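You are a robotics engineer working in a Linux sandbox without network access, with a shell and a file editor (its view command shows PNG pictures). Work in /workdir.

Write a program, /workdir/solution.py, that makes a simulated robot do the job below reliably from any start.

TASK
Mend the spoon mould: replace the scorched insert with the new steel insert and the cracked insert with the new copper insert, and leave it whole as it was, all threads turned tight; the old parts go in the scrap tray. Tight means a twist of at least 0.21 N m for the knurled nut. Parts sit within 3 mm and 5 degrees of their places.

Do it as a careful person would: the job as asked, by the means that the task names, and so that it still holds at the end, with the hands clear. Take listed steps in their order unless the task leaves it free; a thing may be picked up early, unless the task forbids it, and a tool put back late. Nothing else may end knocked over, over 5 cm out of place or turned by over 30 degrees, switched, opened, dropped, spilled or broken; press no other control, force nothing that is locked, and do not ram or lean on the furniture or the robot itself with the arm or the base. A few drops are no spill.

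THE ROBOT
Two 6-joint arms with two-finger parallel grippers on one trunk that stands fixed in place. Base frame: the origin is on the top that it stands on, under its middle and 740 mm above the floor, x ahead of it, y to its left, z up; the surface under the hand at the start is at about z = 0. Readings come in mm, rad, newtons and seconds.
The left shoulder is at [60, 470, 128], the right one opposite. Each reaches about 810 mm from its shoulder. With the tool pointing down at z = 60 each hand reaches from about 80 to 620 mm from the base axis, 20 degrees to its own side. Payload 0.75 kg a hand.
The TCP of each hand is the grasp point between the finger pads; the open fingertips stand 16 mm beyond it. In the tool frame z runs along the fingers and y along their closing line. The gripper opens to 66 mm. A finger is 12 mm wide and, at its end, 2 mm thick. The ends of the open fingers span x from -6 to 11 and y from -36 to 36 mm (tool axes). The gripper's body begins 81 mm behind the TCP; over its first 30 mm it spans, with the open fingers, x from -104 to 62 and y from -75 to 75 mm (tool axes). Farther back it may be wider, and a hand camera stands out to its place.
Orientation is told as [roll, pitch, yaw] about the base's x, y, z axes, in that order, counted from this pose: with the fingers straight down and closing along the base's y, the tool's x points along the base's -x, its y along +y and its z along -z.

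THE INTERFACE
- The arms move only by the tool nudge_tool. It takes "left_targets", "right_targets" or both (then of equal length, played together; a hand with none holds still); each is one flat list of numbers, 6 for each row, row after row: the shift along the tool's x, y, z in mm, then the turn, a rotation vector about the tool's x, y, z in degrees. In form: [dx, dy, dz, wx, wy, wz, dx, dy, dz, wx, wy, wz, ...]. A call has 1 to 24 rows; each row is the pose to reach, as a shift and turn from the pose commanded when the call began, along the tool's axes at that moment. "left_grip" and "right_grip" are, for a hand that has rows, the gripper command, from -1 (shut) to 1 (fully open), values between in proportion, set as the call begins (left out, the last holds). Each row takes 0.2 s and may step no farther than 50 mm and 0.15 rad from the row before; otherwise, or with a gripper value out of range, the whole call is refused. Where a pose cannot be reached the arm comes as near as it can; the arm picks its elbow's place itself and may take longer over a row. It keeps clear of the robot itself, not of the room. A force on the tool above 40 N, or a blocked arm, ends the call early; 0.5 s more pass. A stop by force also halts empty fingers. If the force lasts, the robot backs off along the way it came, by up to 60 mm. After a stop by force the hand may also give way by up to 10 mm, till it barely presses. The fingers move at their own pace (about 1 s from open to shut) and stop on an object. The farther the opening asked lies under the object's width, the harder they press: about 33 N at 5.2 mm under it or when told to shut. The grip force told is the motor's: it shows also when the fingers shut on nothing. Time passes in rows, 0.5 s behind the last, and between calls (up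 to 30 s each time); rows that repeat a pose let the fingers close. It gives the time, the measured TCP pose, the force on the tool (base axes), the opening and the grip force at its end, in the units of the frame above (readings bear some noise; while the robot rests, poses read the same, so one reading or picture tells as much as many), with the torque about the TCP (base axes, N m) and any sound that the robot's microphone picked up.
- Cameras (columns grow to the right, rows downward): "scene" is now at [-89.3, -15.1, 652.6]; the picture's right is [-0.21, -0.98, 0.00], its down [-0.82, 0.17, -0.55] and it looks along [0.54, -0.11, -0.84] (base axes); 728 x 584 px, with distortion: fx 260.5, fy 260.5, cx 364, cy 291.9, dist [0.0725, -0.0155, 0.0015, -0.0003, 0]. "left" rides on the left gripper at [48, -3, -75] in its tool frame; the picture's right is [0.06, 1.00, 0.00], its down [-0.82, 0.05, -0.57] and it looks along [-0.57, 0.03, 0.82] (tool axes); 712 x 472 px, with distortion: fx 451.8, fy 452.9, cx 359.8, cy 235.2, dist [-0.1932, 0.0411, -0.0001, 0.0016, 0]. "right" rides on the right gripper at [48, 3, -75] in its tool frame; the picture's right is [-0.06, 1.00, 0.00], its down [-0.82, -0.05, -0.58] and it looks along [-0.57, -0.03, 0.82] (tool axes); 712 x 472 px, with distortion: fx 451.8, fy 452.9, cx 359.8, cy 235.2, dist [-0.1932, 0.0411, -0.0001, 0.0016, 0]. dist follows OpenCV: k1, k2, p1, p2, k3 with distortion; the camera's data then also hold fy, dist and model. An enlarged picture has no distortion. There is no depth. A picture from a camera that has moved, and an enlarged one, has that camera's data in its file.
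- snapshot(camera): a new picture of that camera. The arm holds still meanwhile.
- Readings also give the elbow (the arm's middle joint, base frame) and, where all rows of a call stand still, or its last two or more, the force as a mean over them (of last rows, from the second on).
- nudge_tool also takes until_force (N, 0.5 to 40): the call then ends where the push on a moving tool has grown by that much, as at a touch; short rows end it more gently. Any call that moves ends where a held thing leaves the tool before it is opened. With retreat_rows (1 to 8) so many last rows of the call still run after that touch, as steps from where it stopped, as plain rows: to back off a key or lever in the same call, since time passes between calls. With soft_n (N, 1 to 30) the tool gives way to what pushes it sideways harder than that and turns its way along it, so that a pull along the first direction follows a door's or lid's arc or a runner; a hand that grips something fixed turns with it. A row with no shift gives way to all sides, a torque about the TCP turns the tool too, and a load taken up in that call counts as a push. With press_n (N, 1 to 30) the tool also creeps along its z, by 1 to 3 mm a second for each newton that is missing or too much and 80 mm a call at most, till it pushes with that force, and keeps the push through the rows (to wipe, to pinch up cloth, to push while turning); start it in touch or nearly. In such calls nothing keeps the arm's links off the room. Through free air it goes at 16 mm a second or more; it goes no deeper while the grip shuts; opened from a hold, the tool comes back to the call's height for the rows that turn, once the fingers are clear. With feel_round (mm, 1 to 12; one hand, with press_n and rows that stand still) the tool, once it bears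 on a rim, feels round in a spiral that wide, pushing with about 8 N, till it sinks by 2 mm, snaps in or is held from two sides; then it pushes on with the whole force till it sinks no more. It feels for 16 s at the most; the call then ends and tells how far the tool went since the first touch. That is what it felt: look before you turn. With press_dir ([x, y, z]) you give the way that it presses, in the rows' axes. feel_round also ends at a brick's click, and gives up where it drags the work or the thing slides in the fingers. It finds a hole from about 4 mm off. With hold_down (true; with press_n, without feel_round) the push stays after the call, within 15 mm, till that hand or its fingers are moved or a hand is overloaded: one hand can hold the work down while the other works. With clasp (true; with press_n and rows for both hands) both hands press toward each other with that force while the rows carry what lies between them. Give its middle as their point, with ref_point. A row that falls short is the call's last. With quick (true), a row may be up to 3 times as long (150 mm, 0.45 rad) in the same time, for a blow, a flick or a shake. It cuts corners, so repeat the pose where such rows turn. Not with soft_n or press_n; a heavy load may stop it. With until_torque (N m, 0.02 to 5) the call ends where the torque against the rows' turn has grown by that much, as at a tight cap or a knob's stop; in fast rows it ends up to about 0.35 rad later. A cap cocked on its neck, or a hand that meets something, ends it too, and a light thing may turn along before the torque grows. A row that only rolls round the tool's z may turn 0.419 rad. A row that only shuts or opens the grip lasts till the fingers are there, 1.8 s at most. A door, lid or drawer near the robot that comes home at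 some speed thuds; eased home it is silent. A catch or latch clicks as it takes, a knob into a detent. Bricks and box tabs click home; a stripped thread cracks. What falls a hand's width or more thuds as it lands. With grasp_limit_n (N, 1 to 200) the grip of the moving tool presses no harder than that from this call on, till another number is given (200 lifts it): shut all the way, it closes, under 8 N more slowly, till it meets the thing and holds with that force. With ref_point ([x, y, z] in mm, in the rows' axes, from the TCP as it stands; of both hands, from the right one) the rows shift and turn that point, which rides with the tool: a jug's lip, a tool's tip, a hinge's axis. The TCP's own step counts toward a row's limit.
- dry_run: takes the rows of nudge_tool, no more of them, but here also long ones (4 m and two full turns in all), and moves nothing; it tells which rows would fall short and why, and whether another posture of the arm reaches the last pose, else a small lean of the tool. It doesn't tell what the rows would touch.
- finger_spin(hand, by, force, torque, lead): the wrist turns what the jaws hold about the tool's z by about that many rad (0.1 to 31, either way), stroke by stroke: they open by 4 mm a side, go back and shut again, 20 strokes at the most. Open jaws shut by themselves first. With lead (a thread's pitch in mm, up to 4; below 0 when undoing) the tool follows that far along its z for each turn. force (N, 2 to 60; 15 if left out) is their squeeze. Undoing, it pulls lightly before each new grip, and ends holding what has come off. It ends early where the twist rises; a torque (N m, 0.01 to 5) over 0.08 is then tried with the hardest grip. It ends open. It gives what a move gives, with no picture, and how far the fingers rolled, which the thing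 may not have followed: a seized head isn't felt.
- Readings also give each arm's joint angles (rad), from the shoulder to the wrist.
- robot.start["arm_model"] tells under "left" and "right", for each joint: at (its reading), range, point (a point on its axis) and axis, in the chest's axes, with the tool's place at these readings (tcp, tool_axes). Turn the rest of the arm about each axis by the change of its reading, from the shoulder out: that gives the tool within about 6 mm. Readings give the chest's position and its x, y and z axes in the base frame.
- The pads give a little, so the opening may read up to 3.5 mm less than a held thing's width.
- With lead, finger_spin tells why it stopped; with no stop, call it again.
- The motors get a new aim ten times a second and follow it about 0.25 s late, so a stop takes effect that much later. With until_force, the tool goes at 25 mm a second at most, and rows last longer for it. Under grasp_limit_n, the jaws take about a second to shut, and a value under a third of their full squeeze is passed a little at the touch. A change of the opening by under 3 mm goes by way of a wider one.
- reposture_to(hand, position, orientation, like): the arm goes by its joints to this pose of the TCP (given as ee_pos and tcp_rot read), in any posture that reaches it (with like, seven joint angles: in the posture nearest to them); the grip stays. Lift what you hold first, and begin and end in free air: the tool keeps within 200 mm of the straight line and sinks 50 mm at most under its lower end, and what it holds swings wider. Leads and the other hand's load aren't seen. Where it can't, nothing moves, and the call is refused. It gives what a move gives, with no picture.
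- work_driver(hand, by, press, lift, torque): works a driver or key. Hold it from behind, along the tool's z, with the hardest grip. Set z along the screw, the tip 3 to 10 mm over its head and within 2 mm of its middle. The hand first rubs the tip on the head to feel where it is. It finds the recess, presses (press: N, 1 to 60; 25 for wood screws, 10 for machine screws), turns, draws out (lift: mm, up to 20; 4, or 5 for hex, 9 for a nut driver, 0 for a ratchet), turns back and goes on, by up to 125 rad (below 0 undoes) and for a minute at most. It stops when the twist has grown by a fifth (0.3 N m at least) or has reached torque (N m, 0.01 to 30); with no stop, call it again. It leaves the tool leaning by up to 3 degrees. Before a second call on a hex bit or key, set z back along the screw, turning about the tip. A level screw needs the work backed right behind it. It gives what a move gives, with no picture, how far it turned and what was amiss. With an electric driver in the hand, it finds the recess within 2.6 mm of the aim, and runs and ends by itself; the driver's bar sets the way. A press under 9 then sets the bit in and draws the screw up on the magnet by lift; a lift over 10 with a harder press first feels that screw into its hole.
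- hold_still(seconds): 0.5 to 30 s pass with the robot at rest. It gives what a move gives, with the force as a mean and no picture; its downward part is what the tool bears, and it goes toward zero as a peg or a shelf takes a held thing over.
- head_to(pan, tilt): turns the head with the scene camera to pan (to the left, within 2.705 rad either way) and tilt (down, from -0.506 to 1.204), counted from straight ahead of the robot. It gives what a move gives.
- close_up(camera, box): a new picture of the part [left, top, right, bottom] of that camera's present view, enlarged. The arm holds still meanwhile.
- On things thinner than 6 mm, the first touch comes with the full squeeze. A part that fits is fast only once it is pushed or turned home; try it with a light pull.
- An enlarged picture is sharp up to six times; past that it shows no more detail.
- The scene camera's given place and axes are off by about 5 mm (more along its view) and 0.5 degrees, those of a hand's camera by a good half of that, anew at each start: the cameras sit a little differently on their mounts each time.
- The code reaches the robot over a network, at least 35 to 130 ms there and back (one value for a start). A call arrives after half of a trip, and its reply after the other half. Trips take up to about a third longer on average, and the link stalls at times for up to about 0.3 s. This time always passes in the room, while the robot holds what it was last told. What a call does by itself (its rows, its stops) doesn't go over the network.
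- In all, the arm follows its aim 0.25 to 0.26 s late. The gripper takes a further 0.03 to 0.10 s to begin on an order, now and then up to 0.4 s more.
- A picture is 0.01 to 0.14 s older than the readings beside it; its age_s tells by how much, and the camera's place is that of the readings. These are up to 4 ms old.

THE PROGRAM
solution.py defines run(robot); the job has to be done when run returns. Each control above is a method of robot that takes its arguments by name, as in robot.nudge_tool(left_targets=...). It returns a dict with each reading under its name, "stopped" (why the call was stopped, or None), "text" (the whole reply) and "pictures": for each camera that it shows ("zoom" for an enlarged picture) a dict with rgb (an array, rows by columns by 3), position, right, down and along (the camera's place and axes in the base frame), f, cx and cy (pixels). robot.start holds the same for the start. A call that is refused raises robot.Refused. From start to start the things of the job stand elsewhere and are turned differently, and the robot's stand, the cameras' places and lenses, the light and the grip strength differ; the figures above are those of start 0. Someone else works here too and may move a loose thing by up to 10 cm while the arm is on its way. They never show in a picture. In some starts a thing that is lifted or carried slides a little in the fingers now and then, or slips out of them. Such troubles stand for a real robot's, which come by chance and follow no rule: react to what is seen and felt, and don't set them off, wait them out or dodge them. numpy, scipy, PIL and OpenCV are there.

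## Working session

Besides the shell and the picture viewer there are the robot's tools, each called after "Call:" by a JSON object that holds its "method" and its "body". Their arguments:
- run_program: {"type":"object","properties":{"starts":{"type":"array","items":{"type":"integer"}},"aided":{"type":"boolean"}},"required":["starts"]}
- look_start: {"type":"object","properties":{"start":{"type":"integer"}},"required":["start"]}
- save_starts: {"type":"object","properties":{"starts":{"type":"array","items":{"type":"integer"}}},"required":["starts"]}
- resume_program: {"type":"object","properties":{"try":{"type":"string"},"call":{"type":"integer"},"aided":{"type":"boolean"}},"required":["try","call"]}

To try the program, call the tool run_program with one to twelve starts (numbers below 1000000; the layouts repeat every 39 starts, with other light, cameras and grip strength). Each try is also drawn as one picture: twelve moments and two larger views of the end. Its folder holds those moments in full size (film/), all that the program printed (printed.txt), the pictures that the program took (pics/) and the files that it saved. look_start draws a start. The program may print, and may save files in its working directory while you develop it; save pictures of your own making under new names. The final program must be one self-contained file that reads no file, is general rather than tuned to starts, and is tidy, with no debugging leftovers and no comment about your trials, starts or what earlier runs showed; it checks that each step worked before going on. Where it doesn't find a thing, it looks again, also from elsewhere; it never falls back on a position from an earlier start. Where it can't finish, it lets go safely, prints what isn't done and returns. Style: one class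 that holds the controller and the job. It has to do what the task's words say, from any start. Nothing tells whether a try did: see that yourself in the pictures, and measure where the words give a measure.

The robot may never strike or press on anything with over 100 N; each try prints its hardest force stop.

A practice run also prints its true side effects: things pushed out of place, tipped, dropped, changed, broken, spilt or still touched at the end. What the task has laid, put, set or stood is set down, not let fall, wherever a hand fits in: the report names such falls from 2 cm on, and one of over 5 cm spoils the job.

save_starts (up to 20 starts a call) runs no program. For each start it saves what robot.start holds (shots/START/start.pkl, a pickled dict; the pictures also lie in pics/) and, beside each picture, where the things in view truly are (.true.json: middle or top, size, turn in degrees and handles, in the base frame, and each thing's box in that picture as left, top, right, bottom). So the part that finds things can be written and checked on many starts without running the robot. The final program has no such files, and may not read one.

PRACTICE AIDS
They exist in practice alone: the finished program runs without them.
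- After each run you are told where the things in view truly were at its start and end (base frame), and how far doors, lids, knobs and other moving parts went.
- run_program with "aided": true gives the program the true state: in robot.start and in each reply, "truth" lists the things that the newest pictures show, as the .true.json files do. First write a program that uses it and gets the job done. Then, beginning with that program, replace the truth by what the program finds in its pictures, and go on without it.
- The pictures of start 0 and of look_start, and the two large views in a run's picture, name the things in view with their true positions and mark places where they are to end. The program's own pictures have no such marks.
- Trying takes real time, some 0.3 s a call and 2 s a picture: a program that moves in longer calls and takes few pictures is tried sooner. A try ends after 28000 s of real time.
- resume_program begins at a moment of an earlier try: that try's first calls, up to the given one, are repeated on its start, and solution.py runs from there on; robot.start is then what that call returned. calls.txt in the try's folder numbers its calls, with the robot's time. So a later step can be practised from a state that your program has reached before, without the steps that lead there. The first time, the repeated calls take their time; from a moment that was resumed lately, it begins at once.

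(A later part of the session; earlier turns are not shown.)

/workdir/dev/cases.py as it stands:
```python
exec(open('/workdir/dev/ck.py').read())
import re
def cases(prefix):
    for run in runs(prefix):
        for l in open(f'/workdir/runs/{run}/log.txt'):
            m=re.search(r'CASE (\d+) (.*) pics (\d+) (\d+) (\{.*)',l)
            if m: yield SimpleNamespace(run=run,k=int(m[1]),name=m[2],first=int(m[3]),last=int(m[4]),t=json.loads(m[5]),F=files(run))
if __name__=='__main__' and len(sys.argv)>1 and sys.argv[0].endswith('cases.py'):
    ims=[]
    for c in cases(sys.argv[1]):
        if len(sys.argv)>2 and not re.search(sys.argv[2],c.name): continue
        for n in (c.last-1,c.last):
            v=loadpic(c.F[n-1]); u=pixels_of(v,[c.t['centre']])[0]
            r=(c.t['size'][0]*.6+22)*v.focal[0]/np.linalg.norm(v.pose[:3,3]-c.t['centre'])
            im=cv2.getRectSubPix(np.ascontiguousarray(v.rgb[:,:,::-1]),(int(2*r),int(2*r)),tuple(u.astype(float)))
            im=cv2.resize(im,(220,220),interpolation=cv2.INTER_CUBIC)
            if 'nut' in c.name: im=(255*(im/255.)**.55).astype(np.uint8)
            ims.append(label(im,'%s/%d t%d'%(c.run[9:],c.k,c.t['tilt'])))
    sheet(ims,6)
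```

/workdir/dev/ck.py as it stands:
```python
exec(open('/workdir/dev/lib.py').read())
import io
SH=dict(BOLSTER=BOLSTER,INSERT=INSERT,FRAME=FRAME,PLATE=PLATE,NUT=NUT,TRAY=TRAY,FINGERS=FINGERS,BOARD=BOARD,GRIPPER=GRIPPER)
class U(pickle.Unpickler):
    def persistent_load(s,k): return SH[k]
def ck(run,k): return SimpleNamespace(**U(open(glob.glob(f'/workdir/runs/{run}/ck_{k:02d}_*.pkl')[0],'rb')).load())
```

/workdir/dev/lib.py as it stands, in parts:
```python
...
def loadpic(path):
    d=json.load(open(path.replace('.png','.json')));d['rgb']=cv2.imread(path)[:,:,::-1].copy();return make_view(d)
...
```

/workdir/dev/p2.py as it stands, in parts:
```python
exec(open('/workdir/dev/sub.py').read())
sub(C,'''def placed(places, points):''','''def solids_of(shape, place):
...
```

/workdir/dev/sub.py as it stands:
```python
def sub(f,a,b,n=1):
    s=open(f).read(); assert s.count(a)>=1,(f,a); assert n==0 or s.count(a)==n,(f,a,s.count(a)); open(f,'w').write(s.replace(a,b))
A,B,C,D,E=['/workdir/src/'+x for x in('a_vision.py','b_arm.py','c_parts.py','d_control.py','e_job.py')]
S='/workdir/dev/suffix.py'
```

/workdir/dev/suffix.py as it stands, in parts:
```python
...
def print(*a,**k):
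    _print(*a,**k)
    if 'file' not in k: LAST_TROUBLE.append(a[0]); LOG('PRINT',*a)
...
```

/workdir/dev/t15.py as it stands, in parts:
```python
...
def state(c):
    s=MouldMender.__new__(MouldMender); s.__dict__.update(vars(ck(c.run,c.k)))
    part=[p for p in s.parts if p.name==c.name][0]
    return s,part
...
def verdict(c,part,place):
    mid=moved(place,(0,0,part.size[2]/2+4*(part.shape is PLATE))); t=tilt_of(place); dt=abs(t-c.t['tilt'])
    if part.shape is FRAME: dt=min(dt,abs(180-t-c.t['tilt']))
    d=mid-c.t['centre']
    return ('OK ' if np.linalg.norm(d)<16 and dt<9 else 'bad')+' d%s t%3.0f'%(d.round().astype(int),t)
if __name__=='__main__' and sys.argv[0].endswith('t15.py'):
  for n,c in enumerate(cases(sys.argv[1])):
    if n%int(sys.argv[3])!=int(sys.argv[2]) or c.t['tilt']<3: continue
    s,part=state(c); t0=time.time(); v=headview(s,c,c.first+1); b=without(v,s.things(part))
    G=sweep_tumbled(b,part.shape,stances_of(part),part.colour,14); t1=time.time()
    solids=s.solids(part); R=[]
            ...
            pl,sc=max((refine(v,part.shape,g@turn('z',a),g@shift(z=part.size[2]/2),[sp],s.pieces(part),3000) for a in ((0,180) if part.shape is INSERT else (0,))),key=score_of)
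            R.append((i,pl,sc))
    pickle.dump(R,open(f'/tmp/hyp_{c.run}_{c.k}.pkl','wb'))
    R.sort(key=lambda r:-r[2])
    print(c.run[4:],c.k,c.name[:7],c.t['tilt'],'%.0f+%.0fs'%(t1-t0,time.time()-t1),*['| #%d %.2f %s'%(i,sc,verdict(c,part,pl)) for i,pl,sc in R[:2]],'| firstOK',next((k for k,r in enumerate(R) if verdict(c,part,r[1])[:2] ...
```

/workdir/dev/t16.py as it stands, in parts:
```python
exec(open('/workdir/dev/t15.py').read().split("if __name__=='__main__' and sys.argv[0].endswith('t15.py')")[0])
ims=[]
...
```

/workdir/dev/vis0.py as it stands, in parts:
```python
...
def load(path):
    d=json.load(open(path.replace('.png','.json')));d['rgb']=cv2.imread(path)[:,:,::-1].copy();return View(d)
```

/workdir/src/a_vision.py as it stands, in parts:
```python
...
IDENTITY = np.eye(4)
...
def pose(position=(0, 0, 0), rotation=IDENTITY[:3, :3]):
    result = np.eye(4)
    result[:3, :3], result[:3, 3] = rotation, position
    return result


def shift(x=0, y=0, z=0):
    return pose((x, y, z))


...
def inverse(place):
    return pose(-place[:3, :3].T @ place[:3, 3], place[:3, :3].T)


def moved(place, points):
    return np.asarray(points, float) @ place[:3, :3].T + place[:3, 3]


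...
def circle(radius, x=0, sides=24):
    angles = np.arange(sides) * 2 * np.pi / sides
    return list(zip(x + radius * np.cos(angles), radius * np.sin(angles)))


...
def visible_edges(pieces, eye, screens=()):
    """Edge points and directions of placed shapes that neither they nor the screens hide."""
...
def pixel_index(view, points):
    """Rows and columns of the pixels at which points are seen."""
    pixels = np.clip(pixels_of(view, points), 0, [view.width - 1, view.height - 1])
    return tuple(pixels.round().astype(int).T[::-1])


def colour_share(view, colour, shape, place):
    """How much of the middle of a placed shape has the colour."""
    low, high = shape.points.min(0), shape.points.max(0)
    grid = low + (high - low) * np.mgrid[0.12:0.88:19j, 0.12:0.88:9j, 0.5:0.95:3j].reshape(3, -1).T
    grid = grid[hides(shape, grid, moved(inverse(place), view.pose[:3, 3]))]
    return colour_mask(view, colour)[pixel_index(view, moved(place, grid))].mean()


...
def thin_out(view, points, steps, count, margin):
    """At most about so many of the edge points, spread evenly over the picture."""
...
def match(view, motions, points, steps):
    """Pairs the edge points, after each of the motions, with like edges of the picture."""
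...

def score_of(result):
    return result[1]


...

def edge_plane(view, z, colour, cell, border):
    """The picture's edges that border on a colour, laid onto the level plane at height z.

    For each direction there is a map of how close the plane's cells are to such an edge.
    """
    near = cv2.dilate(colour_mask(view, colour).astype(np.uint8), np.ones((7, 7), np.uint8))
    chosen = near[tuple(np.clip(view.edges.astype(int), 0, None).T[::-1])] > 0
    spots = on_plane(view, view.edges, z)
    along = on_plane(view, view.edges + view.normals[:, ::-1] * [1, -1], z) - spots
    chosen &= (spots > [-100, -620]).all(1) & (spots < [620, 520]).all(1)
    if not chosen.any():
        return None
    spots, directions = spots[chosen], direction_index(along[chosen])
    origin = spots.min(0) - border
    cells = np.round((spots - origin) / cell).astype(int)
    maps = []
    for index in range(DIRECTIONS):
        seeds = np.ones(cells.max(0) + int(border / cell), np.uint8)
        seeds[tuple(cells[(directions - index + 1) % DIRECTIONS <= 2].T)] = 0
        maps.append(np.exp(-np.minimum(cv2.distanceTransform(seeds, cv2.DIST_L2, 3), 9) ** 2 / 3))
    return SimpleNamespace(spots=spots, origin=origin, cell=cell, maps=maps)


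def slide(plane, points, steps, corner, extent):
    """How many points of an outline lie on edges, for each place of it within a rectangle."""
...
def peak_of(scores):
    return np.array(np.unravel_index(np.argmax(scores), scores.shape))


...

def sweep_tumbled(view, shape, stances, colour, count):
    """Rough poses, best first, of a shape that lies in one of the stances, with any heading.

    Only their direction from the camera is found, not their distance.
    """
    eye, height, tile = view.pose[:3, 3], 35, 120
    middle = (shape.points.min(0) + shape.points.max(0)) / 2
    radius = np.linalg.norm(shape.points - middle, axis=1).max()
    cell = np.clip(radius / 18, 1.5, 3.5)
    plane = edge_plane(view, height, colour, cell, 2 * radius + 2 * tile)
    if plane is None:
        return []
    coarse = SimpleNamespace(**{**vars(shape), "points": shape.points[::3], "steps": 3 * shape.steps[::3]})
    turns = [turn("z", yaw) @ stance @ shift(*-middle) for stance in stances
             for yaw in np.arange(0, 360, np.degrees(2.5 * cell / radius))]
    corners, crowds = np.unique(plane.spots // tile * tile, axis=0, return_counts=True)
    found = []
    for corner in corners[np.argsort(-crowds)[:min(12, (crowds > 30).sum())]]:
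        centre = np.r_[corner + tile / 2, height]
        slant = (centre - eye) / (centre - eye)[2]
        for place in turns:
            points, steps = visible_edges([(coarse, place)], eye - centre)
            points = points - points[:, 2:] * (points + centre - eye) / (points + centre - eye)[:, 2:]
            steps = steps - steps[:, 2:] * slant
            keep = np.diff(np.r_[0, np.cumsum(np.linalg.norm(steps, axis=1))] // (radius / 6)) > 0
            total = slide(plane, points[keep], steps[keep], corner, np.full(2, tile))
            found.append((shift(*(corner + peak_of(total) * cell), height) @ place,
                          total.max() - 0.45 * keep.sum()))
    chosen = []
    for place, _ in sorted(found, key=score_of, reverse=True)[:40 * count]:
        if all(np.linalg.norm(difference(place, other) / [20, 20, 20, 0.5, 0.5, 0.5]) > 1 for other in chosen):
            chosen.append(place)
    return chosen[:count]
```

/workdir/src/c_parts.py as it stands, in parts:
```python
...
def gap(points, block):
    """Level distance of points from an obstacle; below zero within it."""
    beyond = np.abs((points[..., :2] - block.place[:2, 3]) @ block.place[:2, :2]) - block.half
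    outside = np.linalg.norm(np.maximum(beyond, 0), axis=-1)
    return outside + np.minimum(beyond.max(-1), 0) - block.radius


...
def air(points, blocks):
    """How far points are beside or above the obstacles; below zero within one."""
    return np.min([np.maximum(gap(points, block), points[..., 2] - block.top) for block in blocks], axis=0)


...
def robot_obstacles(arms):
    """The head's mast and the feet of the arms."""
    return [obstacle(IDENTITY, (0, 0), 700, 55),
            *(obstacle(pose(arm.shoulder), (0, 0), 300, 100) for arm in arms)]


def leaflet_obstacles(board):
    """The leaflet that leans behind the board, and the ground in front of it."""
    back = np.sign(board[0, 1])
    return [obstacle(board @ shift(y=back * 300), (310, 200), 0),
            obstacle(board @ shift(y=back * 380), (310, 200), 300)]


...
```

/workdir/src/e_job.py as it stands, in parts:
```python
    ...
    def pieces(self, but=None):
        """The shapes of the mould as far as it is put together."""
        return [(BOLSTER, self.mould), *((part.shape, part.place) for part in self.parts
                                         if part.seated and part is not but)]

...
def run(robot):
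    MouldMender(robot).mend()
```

View /workdir/dev/m.png

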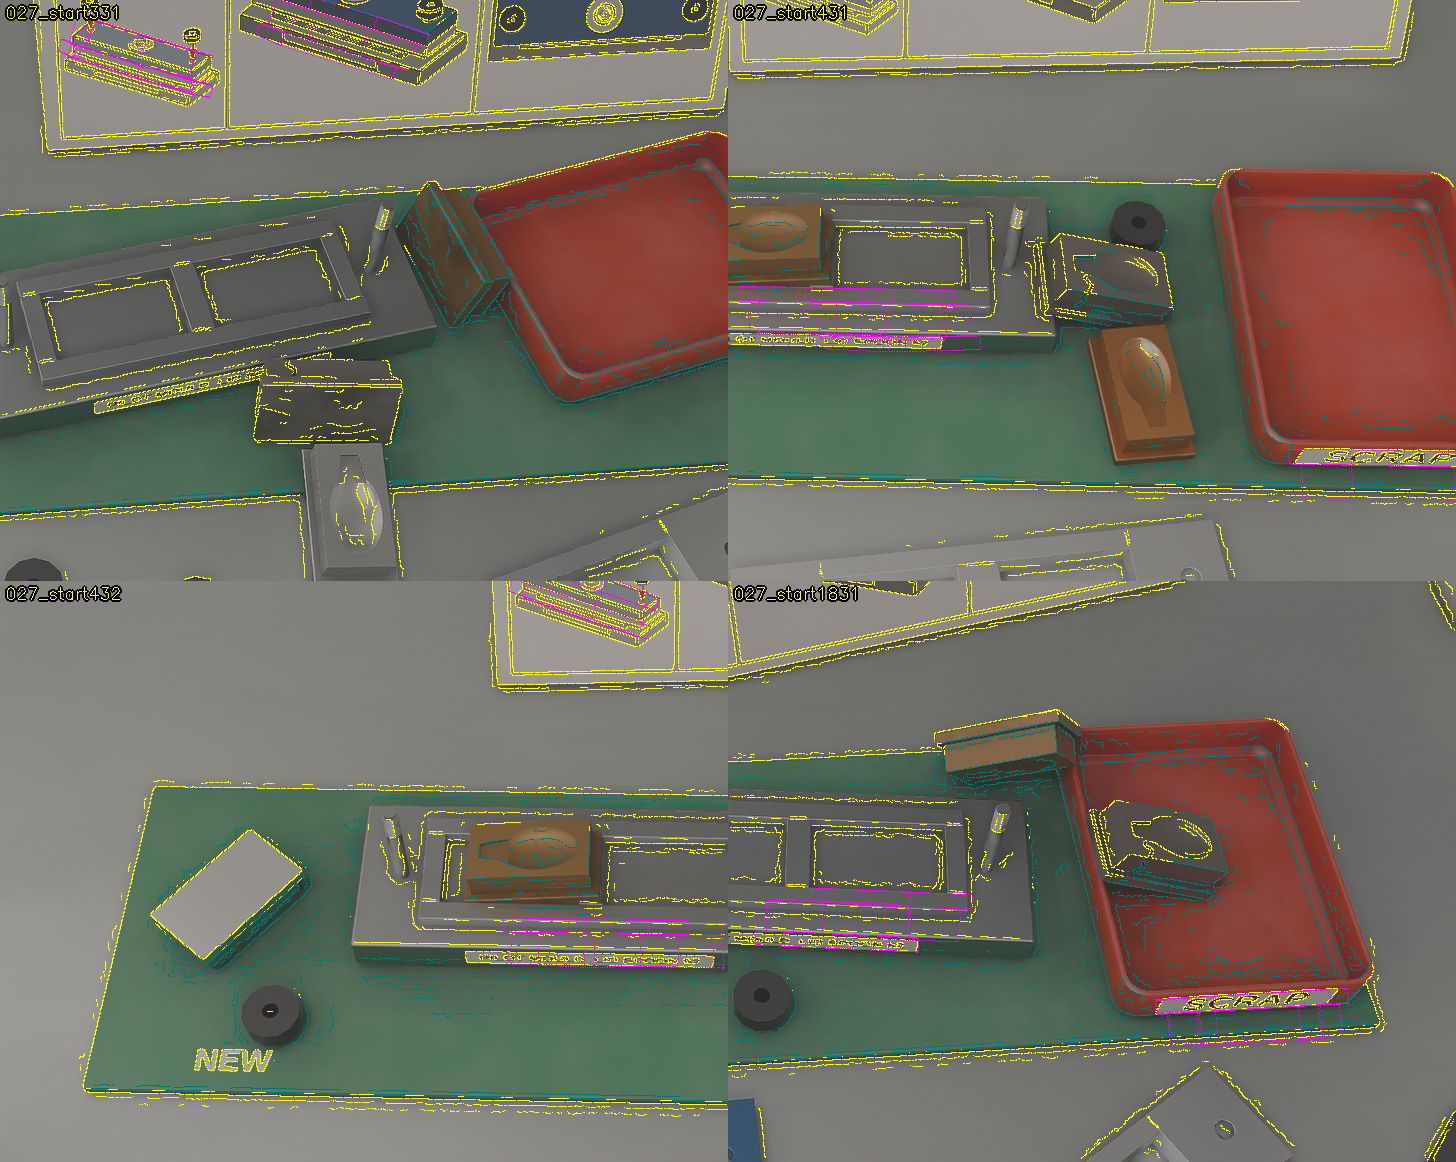

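```bash
cd /workdir; cat > dev/p3.py <<'E'
exec(open('/workdir/dev/sub.py').read())
sub(A,'''def edge_plane(view, z, colour, cell, border):''','''def edge_plane(view, z, colour, cell, border, barred=()):''')
sub(A,'''    if not chosen.any():
        return None
''','''    for block in barred:
        chosen &= gap(spots, block) > 0
    if not chosen.any():
        return None
''')
sub(A,"def sweep_tumbled(view, shape, stances, colour, count):","def sweep_tumbled(view, shape, stances, colour, barred, count):")
sub(A,"cell, 2 * radius + 2 * tile)","cell, 2 * radius + 2 * tile, barred)")
sub(A,'''            total = slide(plane, points[keep], steps[keep], corner, np.full(2, tile))
            found.append((shift(*(corner + peak_of(total) * cell), height) @ place,
                          total.max() - 0.45 * keep.sum()))
''','''            points, steps = points[keep], steps[keep]
            lengthwise = np.abs(steps @ np.linalg.eigh(steps.T @ steps)[1][:, 2]) > 0.9 * np.linalg.norm(steps, axis=1)
            shares = [slide(plane, points[some], steps[some], corner, np.full(2, tile)) / max(1, some.sum())
                      for some in (lengthwise, ~lengthwise)]
            merit = (np.sqrt(shares[0] * shares[1]) - 0.4) * len(points) ** 0.5
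            found.append((shift(*(corner + peak_of(merit) * cell), height) @ place, merit.max()))
''')
sub(A,'''def score_of(result):''','''def evidence(view, shape, place, screens):
    """Of a shape's edges: the share found, that in the direction where it is least, their length."""
    points, steps = visible_edges([(shape, place)], view.pose[:3, 3], screens)
    points, steps = thin_out(view, moved(inverse(view.pose), points), steps @ view.pose[:3, :3], 2000, 0)
    pairs = match(view, IDENTITY[None], points, steps)
    found = (pairs.weight * np.exp(-pairs.distance2 / 3.4))[0]
    weights = (pairs.across[0] @ np.array(circle(1)).T) ** 4 * pairs.seen.T
    return found.sum() / (pairs.seen.sum() + 1), (found @ weights / (weights.sum(0) + 1)).min(), pairs.seen.sum()


def score_of(result):''')
E
python dev/p3.py
python - <<'E'
s=open('/workdir/dev/t15.py').read()
s=s.replace("part.colour,14)","part.colour,robot_obstacles(s.arms)+leaflet_obstacles(s.board)[1:],14)")
s=s.replace("R.append((i,pl,sc))","R.append((i,pl,sc,evidence(v,part.shape,pl,s.pieces(part)),evidence(b,part.shape,pl,s.pieces(part)),colour_share(v,part.colour,part.shape,pl),air(moved(pl,part.shape.points),solids).min(),verdict(c,part,pl)))")
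s=s.replace("R.sort(key=lambda r:-r[2])","R.sort(key=lambda r:-(r[3][0]+r[3][1]-.9)*r[3][2])")
s=s.replace("*['| #%d %.2f %s'%(i,sc,verdict(c,part,pl)) for i,pl,sc in R[:2]]","*['| #%d %.2f %.2f %d m%.2f c%.2f a%.0f %s'%(r[0],*r[3],r[4][1],r[5],r[6],r[7]) for r in R[:1]]")
s=s.replace("for n,c in enumerate(cases(sys.argv[1])):","for n,c in enumerate([c for p in sys.argv[1].split(',') for c in cases(p)]):")
open('/workdir/dev/t15.py','w').write(s)
E
export OMP_NUM_THREADS=1 OPENBLAS_NUM_THREADS=1; (timeout 570 python dev/t15.py 027,026 0 2 > /tmp/a0 2>&1 &  timeout 570 python dev/t15.py 027,026 1 2 > /tmp/a1 2>&1; wait); cat /tmp/a0 /tmp/a1 | sort -V
```

```text
start0 30 left nu 168 3+1s | #7 0.84 0.79 188 m0.79 c0.26 a0 OK  d[-7 -1  0] t168 | firstOK 0
start0 31 right n 90 3+1s | #0 0.84 0.80 145 m0.80 c1.00 a-2 OK  d[-5 -2 -2] t 90 | firstOK 0
start1 30 scorche 18 9+6s | #0 0.84 0.74 574 m0.67 c1.00 a-2 OK  d[ 1  1 -1] t 18 | firstOK 0
start1 31 cracked 12 17+6s | #0 0.75 0.61 608 m0.58 c1.00 a-14 OK  d[-4  4  8] t 12 | firstOK 0
start1 32 steel i 11 17+5s | #0 0.86 0.84 544 m0.71 c0.90 a-1 OK  d[ 1  1 -1] t 10 | firstOK 0
start1 33 copper  180 5+6s | #7 0.70 0.64 610 m0.19 c1.00 a-2 bad d[ 77 -48  47] t 11 | firstOK 1
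start1 34 retaine 176 16+6s | #2 0.83 0.78 1327 m0.73 c0.92 a-6 OK  d[-1  1  0] t175 | firstOK 0
start2 30 left nu 180 3+2s | #0 0.86 0.80 196 m0.80 c1.00 a-2 OK  d[  5 -10  -2] t179 | firstOK 0
start2 31 right n 90 3+1s | #0 0.75 0.68 144 m0.68 c1.00 a-3 OK  d[  5 -11  -2] t 91 | firstOK 0
start3 30 scorche 105 11+7s | #2 0.79 0.75 378 m0.59 c1.00 a-6 OK  d[ 2  6 -2] t103 | firstOK 0
start3 31 cracked 105 18+6s | #4 0.72 0.71 360 m0.58 c0.98 a-3 OK  d[ 2  6 -2] t103 | firstOK 0
start3 32 steel i 5 18+6s | #1 0.84 0.82 634 m0.82 c1.00 a-1 OK  d[ 2  7 -1] t  6 | firstOK 0
start3 33 copper  34 9+6s | #2 0.79 0.76 650 m0.60 c1.00 a-1 OK  d[2 8 1] t 36 | firstOK 0
start3 34 retaine 13 16+7s | #2 0.91 0.85 1281 m0.67 c0.97 a-0 OK  d[2 7 0] t 13 | firstOK 0
start3 35 sprue p 8 9+6s | #3 0.95 0.87 809 m0.77 c0.89 a-6 bad d[  3   6 -12] t173 | firstOK 3
start4 30 scorche 7 5+5s | #3 0.82 0.75 581 m0.69 c1.00 a-4 OK  d[-9 -9  4] t  7 | firstOK 0
start4 31 cracked 21 18+6s | #6 0.66 0.64 583 m0.55 c0.12 a-2 OK  d[ -6 -10  -1] t 20 | firstOK 0
start4 32 steel i 180 17+5s | #1 0.81 0.69 362 m0.69 c0.83 a-4 OK  d[-5 -8 -3] t179 | firstOK 0
start4 33 copper  6 9+5s | #1 0.87 0.83 508 m0.64 c0.96 a-5 OK  d[-8 -9  2] t  5 | firstOK 0
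start4 34 retaine 57 16+6s | #13 0.71 0.50 1306 m0.33 c1.00 a-3 OK  d[ -4 -11  -4] t122 | firstOK 0
start4 35 sprue p 162 9+5s | #1 0.95 0.94 760 m0.94 c0.92 a-1 OK  d[-7 -9  0] t159 | firstOK 0
start5 30 left nu 47 3+1s | #8 0.82 0.79 142 m0.71 c1.00 a-2 OK  d[-3 -1 -1] t 47 | firstOK 0
start5 31 right n 180 3+2s | #0 0.89 0.86 196 m0.82 c1.00 a-1 OK  d[-2 -1 -1] t180 | firstOK 0
start7 30 scorche 105 11+6s | #1 0.79 0.68 493 m0.68 c0.88 a-3 OK  d[ 7  5 -2] t106 | firstOK 0
start7 31 steel i 23 18+5s | #0 0.78 0.74 495 m0.64 c0.96 a-5 OK  d[ 7  3 -4] t 23 | firstOK 0
start7 32 copper  6 12+5s | #1 0.75 0.73 459 m0.59 c0.98 a-9 OK  d[ 6  5 -2] t  6 | firstOK 0
start7 33 retaine 5 15+6s | #3 0.85 0.81 1275 m0.81 c1.00 a-11 OK  d[ 12   3 -10] t175 | firstOK 0
start7 35 sprue p 18 7+6s | #0 0.87 0.84 1059 m0.67 c0.40 a-8 bad d[ 12   3 -11] t 18 | firstOK 11
start9 30 left nu 47 3+2s | #0 0.76 0.62 127 m0.61 c1.00 a-3 OK  d[ 8  2 -2] t 47 | firstOK 0
start9 31 right n 180 3+2s | #3 0.80 0.77 199 m0.77 c1.00 a-4 OK  d[11  0 -4] t179 | firstOK 0
start10 30 scorche 121 7+5s | #8 0.79 0.74 385 m0.73 c1.00 a-7 OK  d[ 1 10 -7] t121 | firstOK 0
start10 31 cracked 116 18+7s | #12 0.73 0.31 291 m0.00 c1.00 a-2 bad d[-15 132  12] t158 | firstOK None
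start10 32 steel i 19 16+5s | #1 0.80 0.74 536 m0.73 c1.00 a-3 OK  d[-2 12 -4] t 20 | firstOK 0
start10 33 retaine 53 16+7s | #2 0.90 0.88 1325 m0.41 c1.00 a-1 OK  d[-3 12 -1] t 53 | firstOK 0
start10 34 sprue p 6 13+7s | #5 0.85 0.83 1075 m0.67 c0.71 a-1 OK  d[-4 13 -1] t  6 | firstOK 0
start13 30 left nu 180 3+2s | #2 0.86 0.79 198 m0.79 c1.00 a-2 OK  d[14  5 -1] t179 | firstOK 0
start13 31 right n 90 4+1s | #9 0.66 0.22 140 m0.06 c0.45 a-1 bad d[ 158 -185    8] t116 | firstOK None
start15 30 left nu 180 3+2s | #9 0.91 0.86 197 m0.86 c1.00 a3 OK  d[-8  6  3] t179 | firstOK 0
start15 31 right n 180 3+2s | #9 0.85 0.82 160 m0.80 c0.95 a0 OK  d[-8  5  1] t179 | firstOK 0
start18 30 scorche 110 8+5s | #13 0.82 0.79 504 m0.72 c0.95 a-6 OK  d[-1  0 -5] t110 | firstOK 0
start18 31 cracked 22 17+5s | #9 0.81 0.59 355 m0.00 c1.00 a-3 bad d[  0 155  19] t108 | firstOK None
start18 32 steel i 6 17+5s | #1 0.81 0.72 560 m0.69 c1.00 a-6 OK  d[-7  2  1] t  6 | firstOK 0
start18 33 copper  6 8+5s | #13 0.83 0.80 590 m0.61 c0.99 a2 OK  d[-6  1  2] t  6 | firstOK 0
start18 34 retaine 11 15+6s | #1 0.89 0.86 1309 m0.85 c1.00 a-7 OK  d[-5  0 -2] t167 | firstOK 0
```

```bash
cd /workdir; cat > dev/t17.py <<'E'
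exec(open('/workdir/dev/t15.py').read().split("if __name__=='__main__' and sys.argv[0].endswith('t15.py')")[0])
rows=[]
for c in [*cases('026'),*cases('027')]:
    if c.t['tilt']<3 or 'retainer' in c.name: continue
    s,part=state(c); v=loadpic(c.F[c.first+1]); v.pose=s.head_fix@v.pose
    R=[r for r in pickle.load(open(f'/tmp/hyp_{c.run}_{c.k}.pkl','rb')) if r[7][:2]=='OK']
    if R: pl=max(R,key=lambda r:r[2])[1]; low,high=part.shape.points.min(0),part.shape.points.max(0); P=moved(pl,low+(high-low)*np.mgrid[0.15:0.85:19j,0.15:0.85:9j,0.5:0.95:3j].reshape(3,-1).T)
    else: P=moved(s.head_fix,np.array(c.t['centre'])+np.mgrid[-8:8:9j,-8:8:9j,0:1:1j].reshape(3,-1).T)
    hsv=cv2.cvtColor(cv2.blur(v.rgb,(3,3)),cv2.COLOR_RGB2HSV); x=hsv[pixel_index(v,P)]
    q=np.percentile(x,[20,50,80],axis=0).astype(int)
    rows.append('%-8s %-8s H%s S%s V%s med %d'%(c.name[:8],c.run[9:]+'/%d'%c.k,q[:,0],q[:,1],q[:,2],np.median(hsv[...,2])))
print('\n'.join(sorted(rows)))
for k in (('027_start3',35),('027_start7',35)):
    R=pickle.load(open('/tmp/hyp_%s_%d.pkl'%k,'rb')); R.sort(key=lambda r:-r[2])
    for r in R[:8]: print('%.2f'%r[2],np.array(r[3])*[100,100,1],np.array(r[4])*[100,100,1],r[7])
E
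python dev/t17.py
```

```text
copper i 1/33     H[12 12 12] S[167 174 178] V[162 168 172] med 132
copper i 18/33    H[11 12 13] S[156 204 219] V[149 164 216] med 131
copper i 3/33     H[12 12 12] S[165 170 193] V[179 202 205] med 132
copper i 4/33     H[12 13 13] S[191 217 228] V[161 175 232] med 151
copper i 7/32     H[11 13 13] S[177 195 214] V[152 164 178] med 147
cracked  1/31     H[10 13 15] S[10 12 14] V[ 95 117 124] med 127
cracked  10/31    H[20 21 24] S[24 26 55] V[ 60  95 104] med 141
cracked  18/31    H[12 13 14] S[57 59 61] V[80 84 92] med 141
cracked  3/31     H[18 20 25] S[44 49 53] V[62 71 92] med 135
cracked  4/31     H[14 15 16] S[61 65 69] V[ 87  99 103] med 155
left nut 0/30     H[101 103 105] S[23 26 29] V[65 83 86] med 145
left nut 13/30    H[  0  83 150] S[ 0  7 24] V[18 37 53] med 144
left nut 15/30    H[10 15 40] S[15 17 28] V[23 48 62] med 151
left nut 2/30     H[ 60  90 120] S[ 4  8 24] V[23 51 65] med 153
left nut 5/30     H[90 94 98] S[38 41 46] V[30 51 53] med 151
left nut 9/30     H[75 83 90] S[19 24 30] V[25 50 53] med 146
right nu 0/31     H[ 78  80 100] S[ 35  97 116] V[22 23 37] med 136
right nu 13/31    H[ 15  60 150] S[3 5 7] V[ 80 116 152] med 163
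right nu 15/31    H[ 0 15 30] S[15 21 43] V[ 8 23 35] med 150
right nu 2/31     H[ 75  90 100] S[ 6 12 19] V[38 42 47] med 161
right nu 5/31     H[ 96 103 105] S[30 33 71] V[25 50 59] med 150
right nu 9/31     H[ 90 100 105] S[ 9 16 23] V[21 33 42] med 151
scorched 1/30     H[15 15 15] S[169 178 187] V[111 132 139] med 125
scorched 10/30    H[16 17 21] S[179 187 216] V[ 58  89 110] med 141
scorched 18/30    H[15 15 20] S[160 162 213] V[ 36 179 181] med 131
scorched 3/30     H[15 15 16] S[208 214 219] V[72 85 96] med 132
scorched 4/30     H[15 15 16] S[192 200 210] V[132 159 169] med 150
scorched 7/30     H[15 16 24] S[161 164 206] V[ 56 165 171] med 144
sprue pl 10/34    H[102 104 104] S[188 217 226] V[ 79  96 102] med 130
sprue pl 3/35     H[103 103 104] S[204 209 213] V[78 92 97] med 140
sprue pl 4/35     H[105 105 106] S[ 97 116 144] V[195 215 227] med 181
sprue pl 7/35     H[105 105 106] S[ 71  90 133] V[164 176 193] med 164
steel in 1/32     H[107 115 120] S[ 7  8 13] V[147 176 188] med 131
steel in 10/32    H[23 30 45] S[3 5 7] V[172 197 217] med 134
steel in 18/32    H[15 20 30] S[ 9 12 14] V[119 140 171] med 130
steel in 3/32     H[21 23 26] S[14 16 17] V[139 146 170] med 141
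steel in 4/32     H[16 18 21] S[15 15 16] V[207 219 225] med 182
steel in 7/31     H[17 18 27] S[12 19 22] V[131 154 169] med 149
0.95 [ 95.1  86.9 809. ] [ 78.   76.6 809. ] bad d[  3   6 -12] t173
0.94 [ 94.2  85.6 812. ] [ 77.6  76.1 812. ] bad d[ 2  7 -9] t173
0.92 [ 91.6  81.3 811. ] [ 75.7  75.  811. ] bad d[ 0  7 -7] t172
0.84 [ 80.7  40.  762. ] [ 64.1  33.7 762. ] bad d[ 1  9 -9] t173
0.74 [ 73.3  19.  767. ] [ 57.5  16.9 767. ] bad d[-4  9  2] t163
0.72 [  72.4   50.2 1108. ] [  58.9   37.9 1108. ] OK  d[-3  9  8] t 10
0.70 [ 51.8  33.5 808. ] [ 43.4  28.5 808. ] bad d[ 0 10  4] t130
0.66 [  65.7   40.9 1061. ] [  50.4   31.1 1061. ] OK  d[-2  7  6] t 10
0.87 [ 87.5  86.1 758. ] [ 68.   62.5 758. ] bad d[ 14   3 -17] t162
0.87 [  86.7   84.  1059. ] [  72.5   66.6 1059. ] bad d[ 12   3 -11] t 18
0.82 [ 82.4  79.6 807. ] [ 65.1  57.4 807. ] bad d[ 12   3 -13] t162
0.76 [ 75.3  64.4 809. ] [ 59.7  57.2 809. ] bad d[ 8  3 -8] t163
0.71 [ 72.5  37.7 685. ] [ 54.   37.4 685. ] bad d[ 9  6 -4] t147
0.68 [ 68.3  52.5 810. ] [ 53.9  49.5 810. ] bad d[2 6 6] t155
0.64 [ 64.4  26.2 749. ] [ 47.4  26.1 749. ] bad d[2 9 9] t145
0.63 [  63.7   44.9 1042. ] [  49.6   44.4 1042. ] bad d[ 1  6 11] t 31
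```

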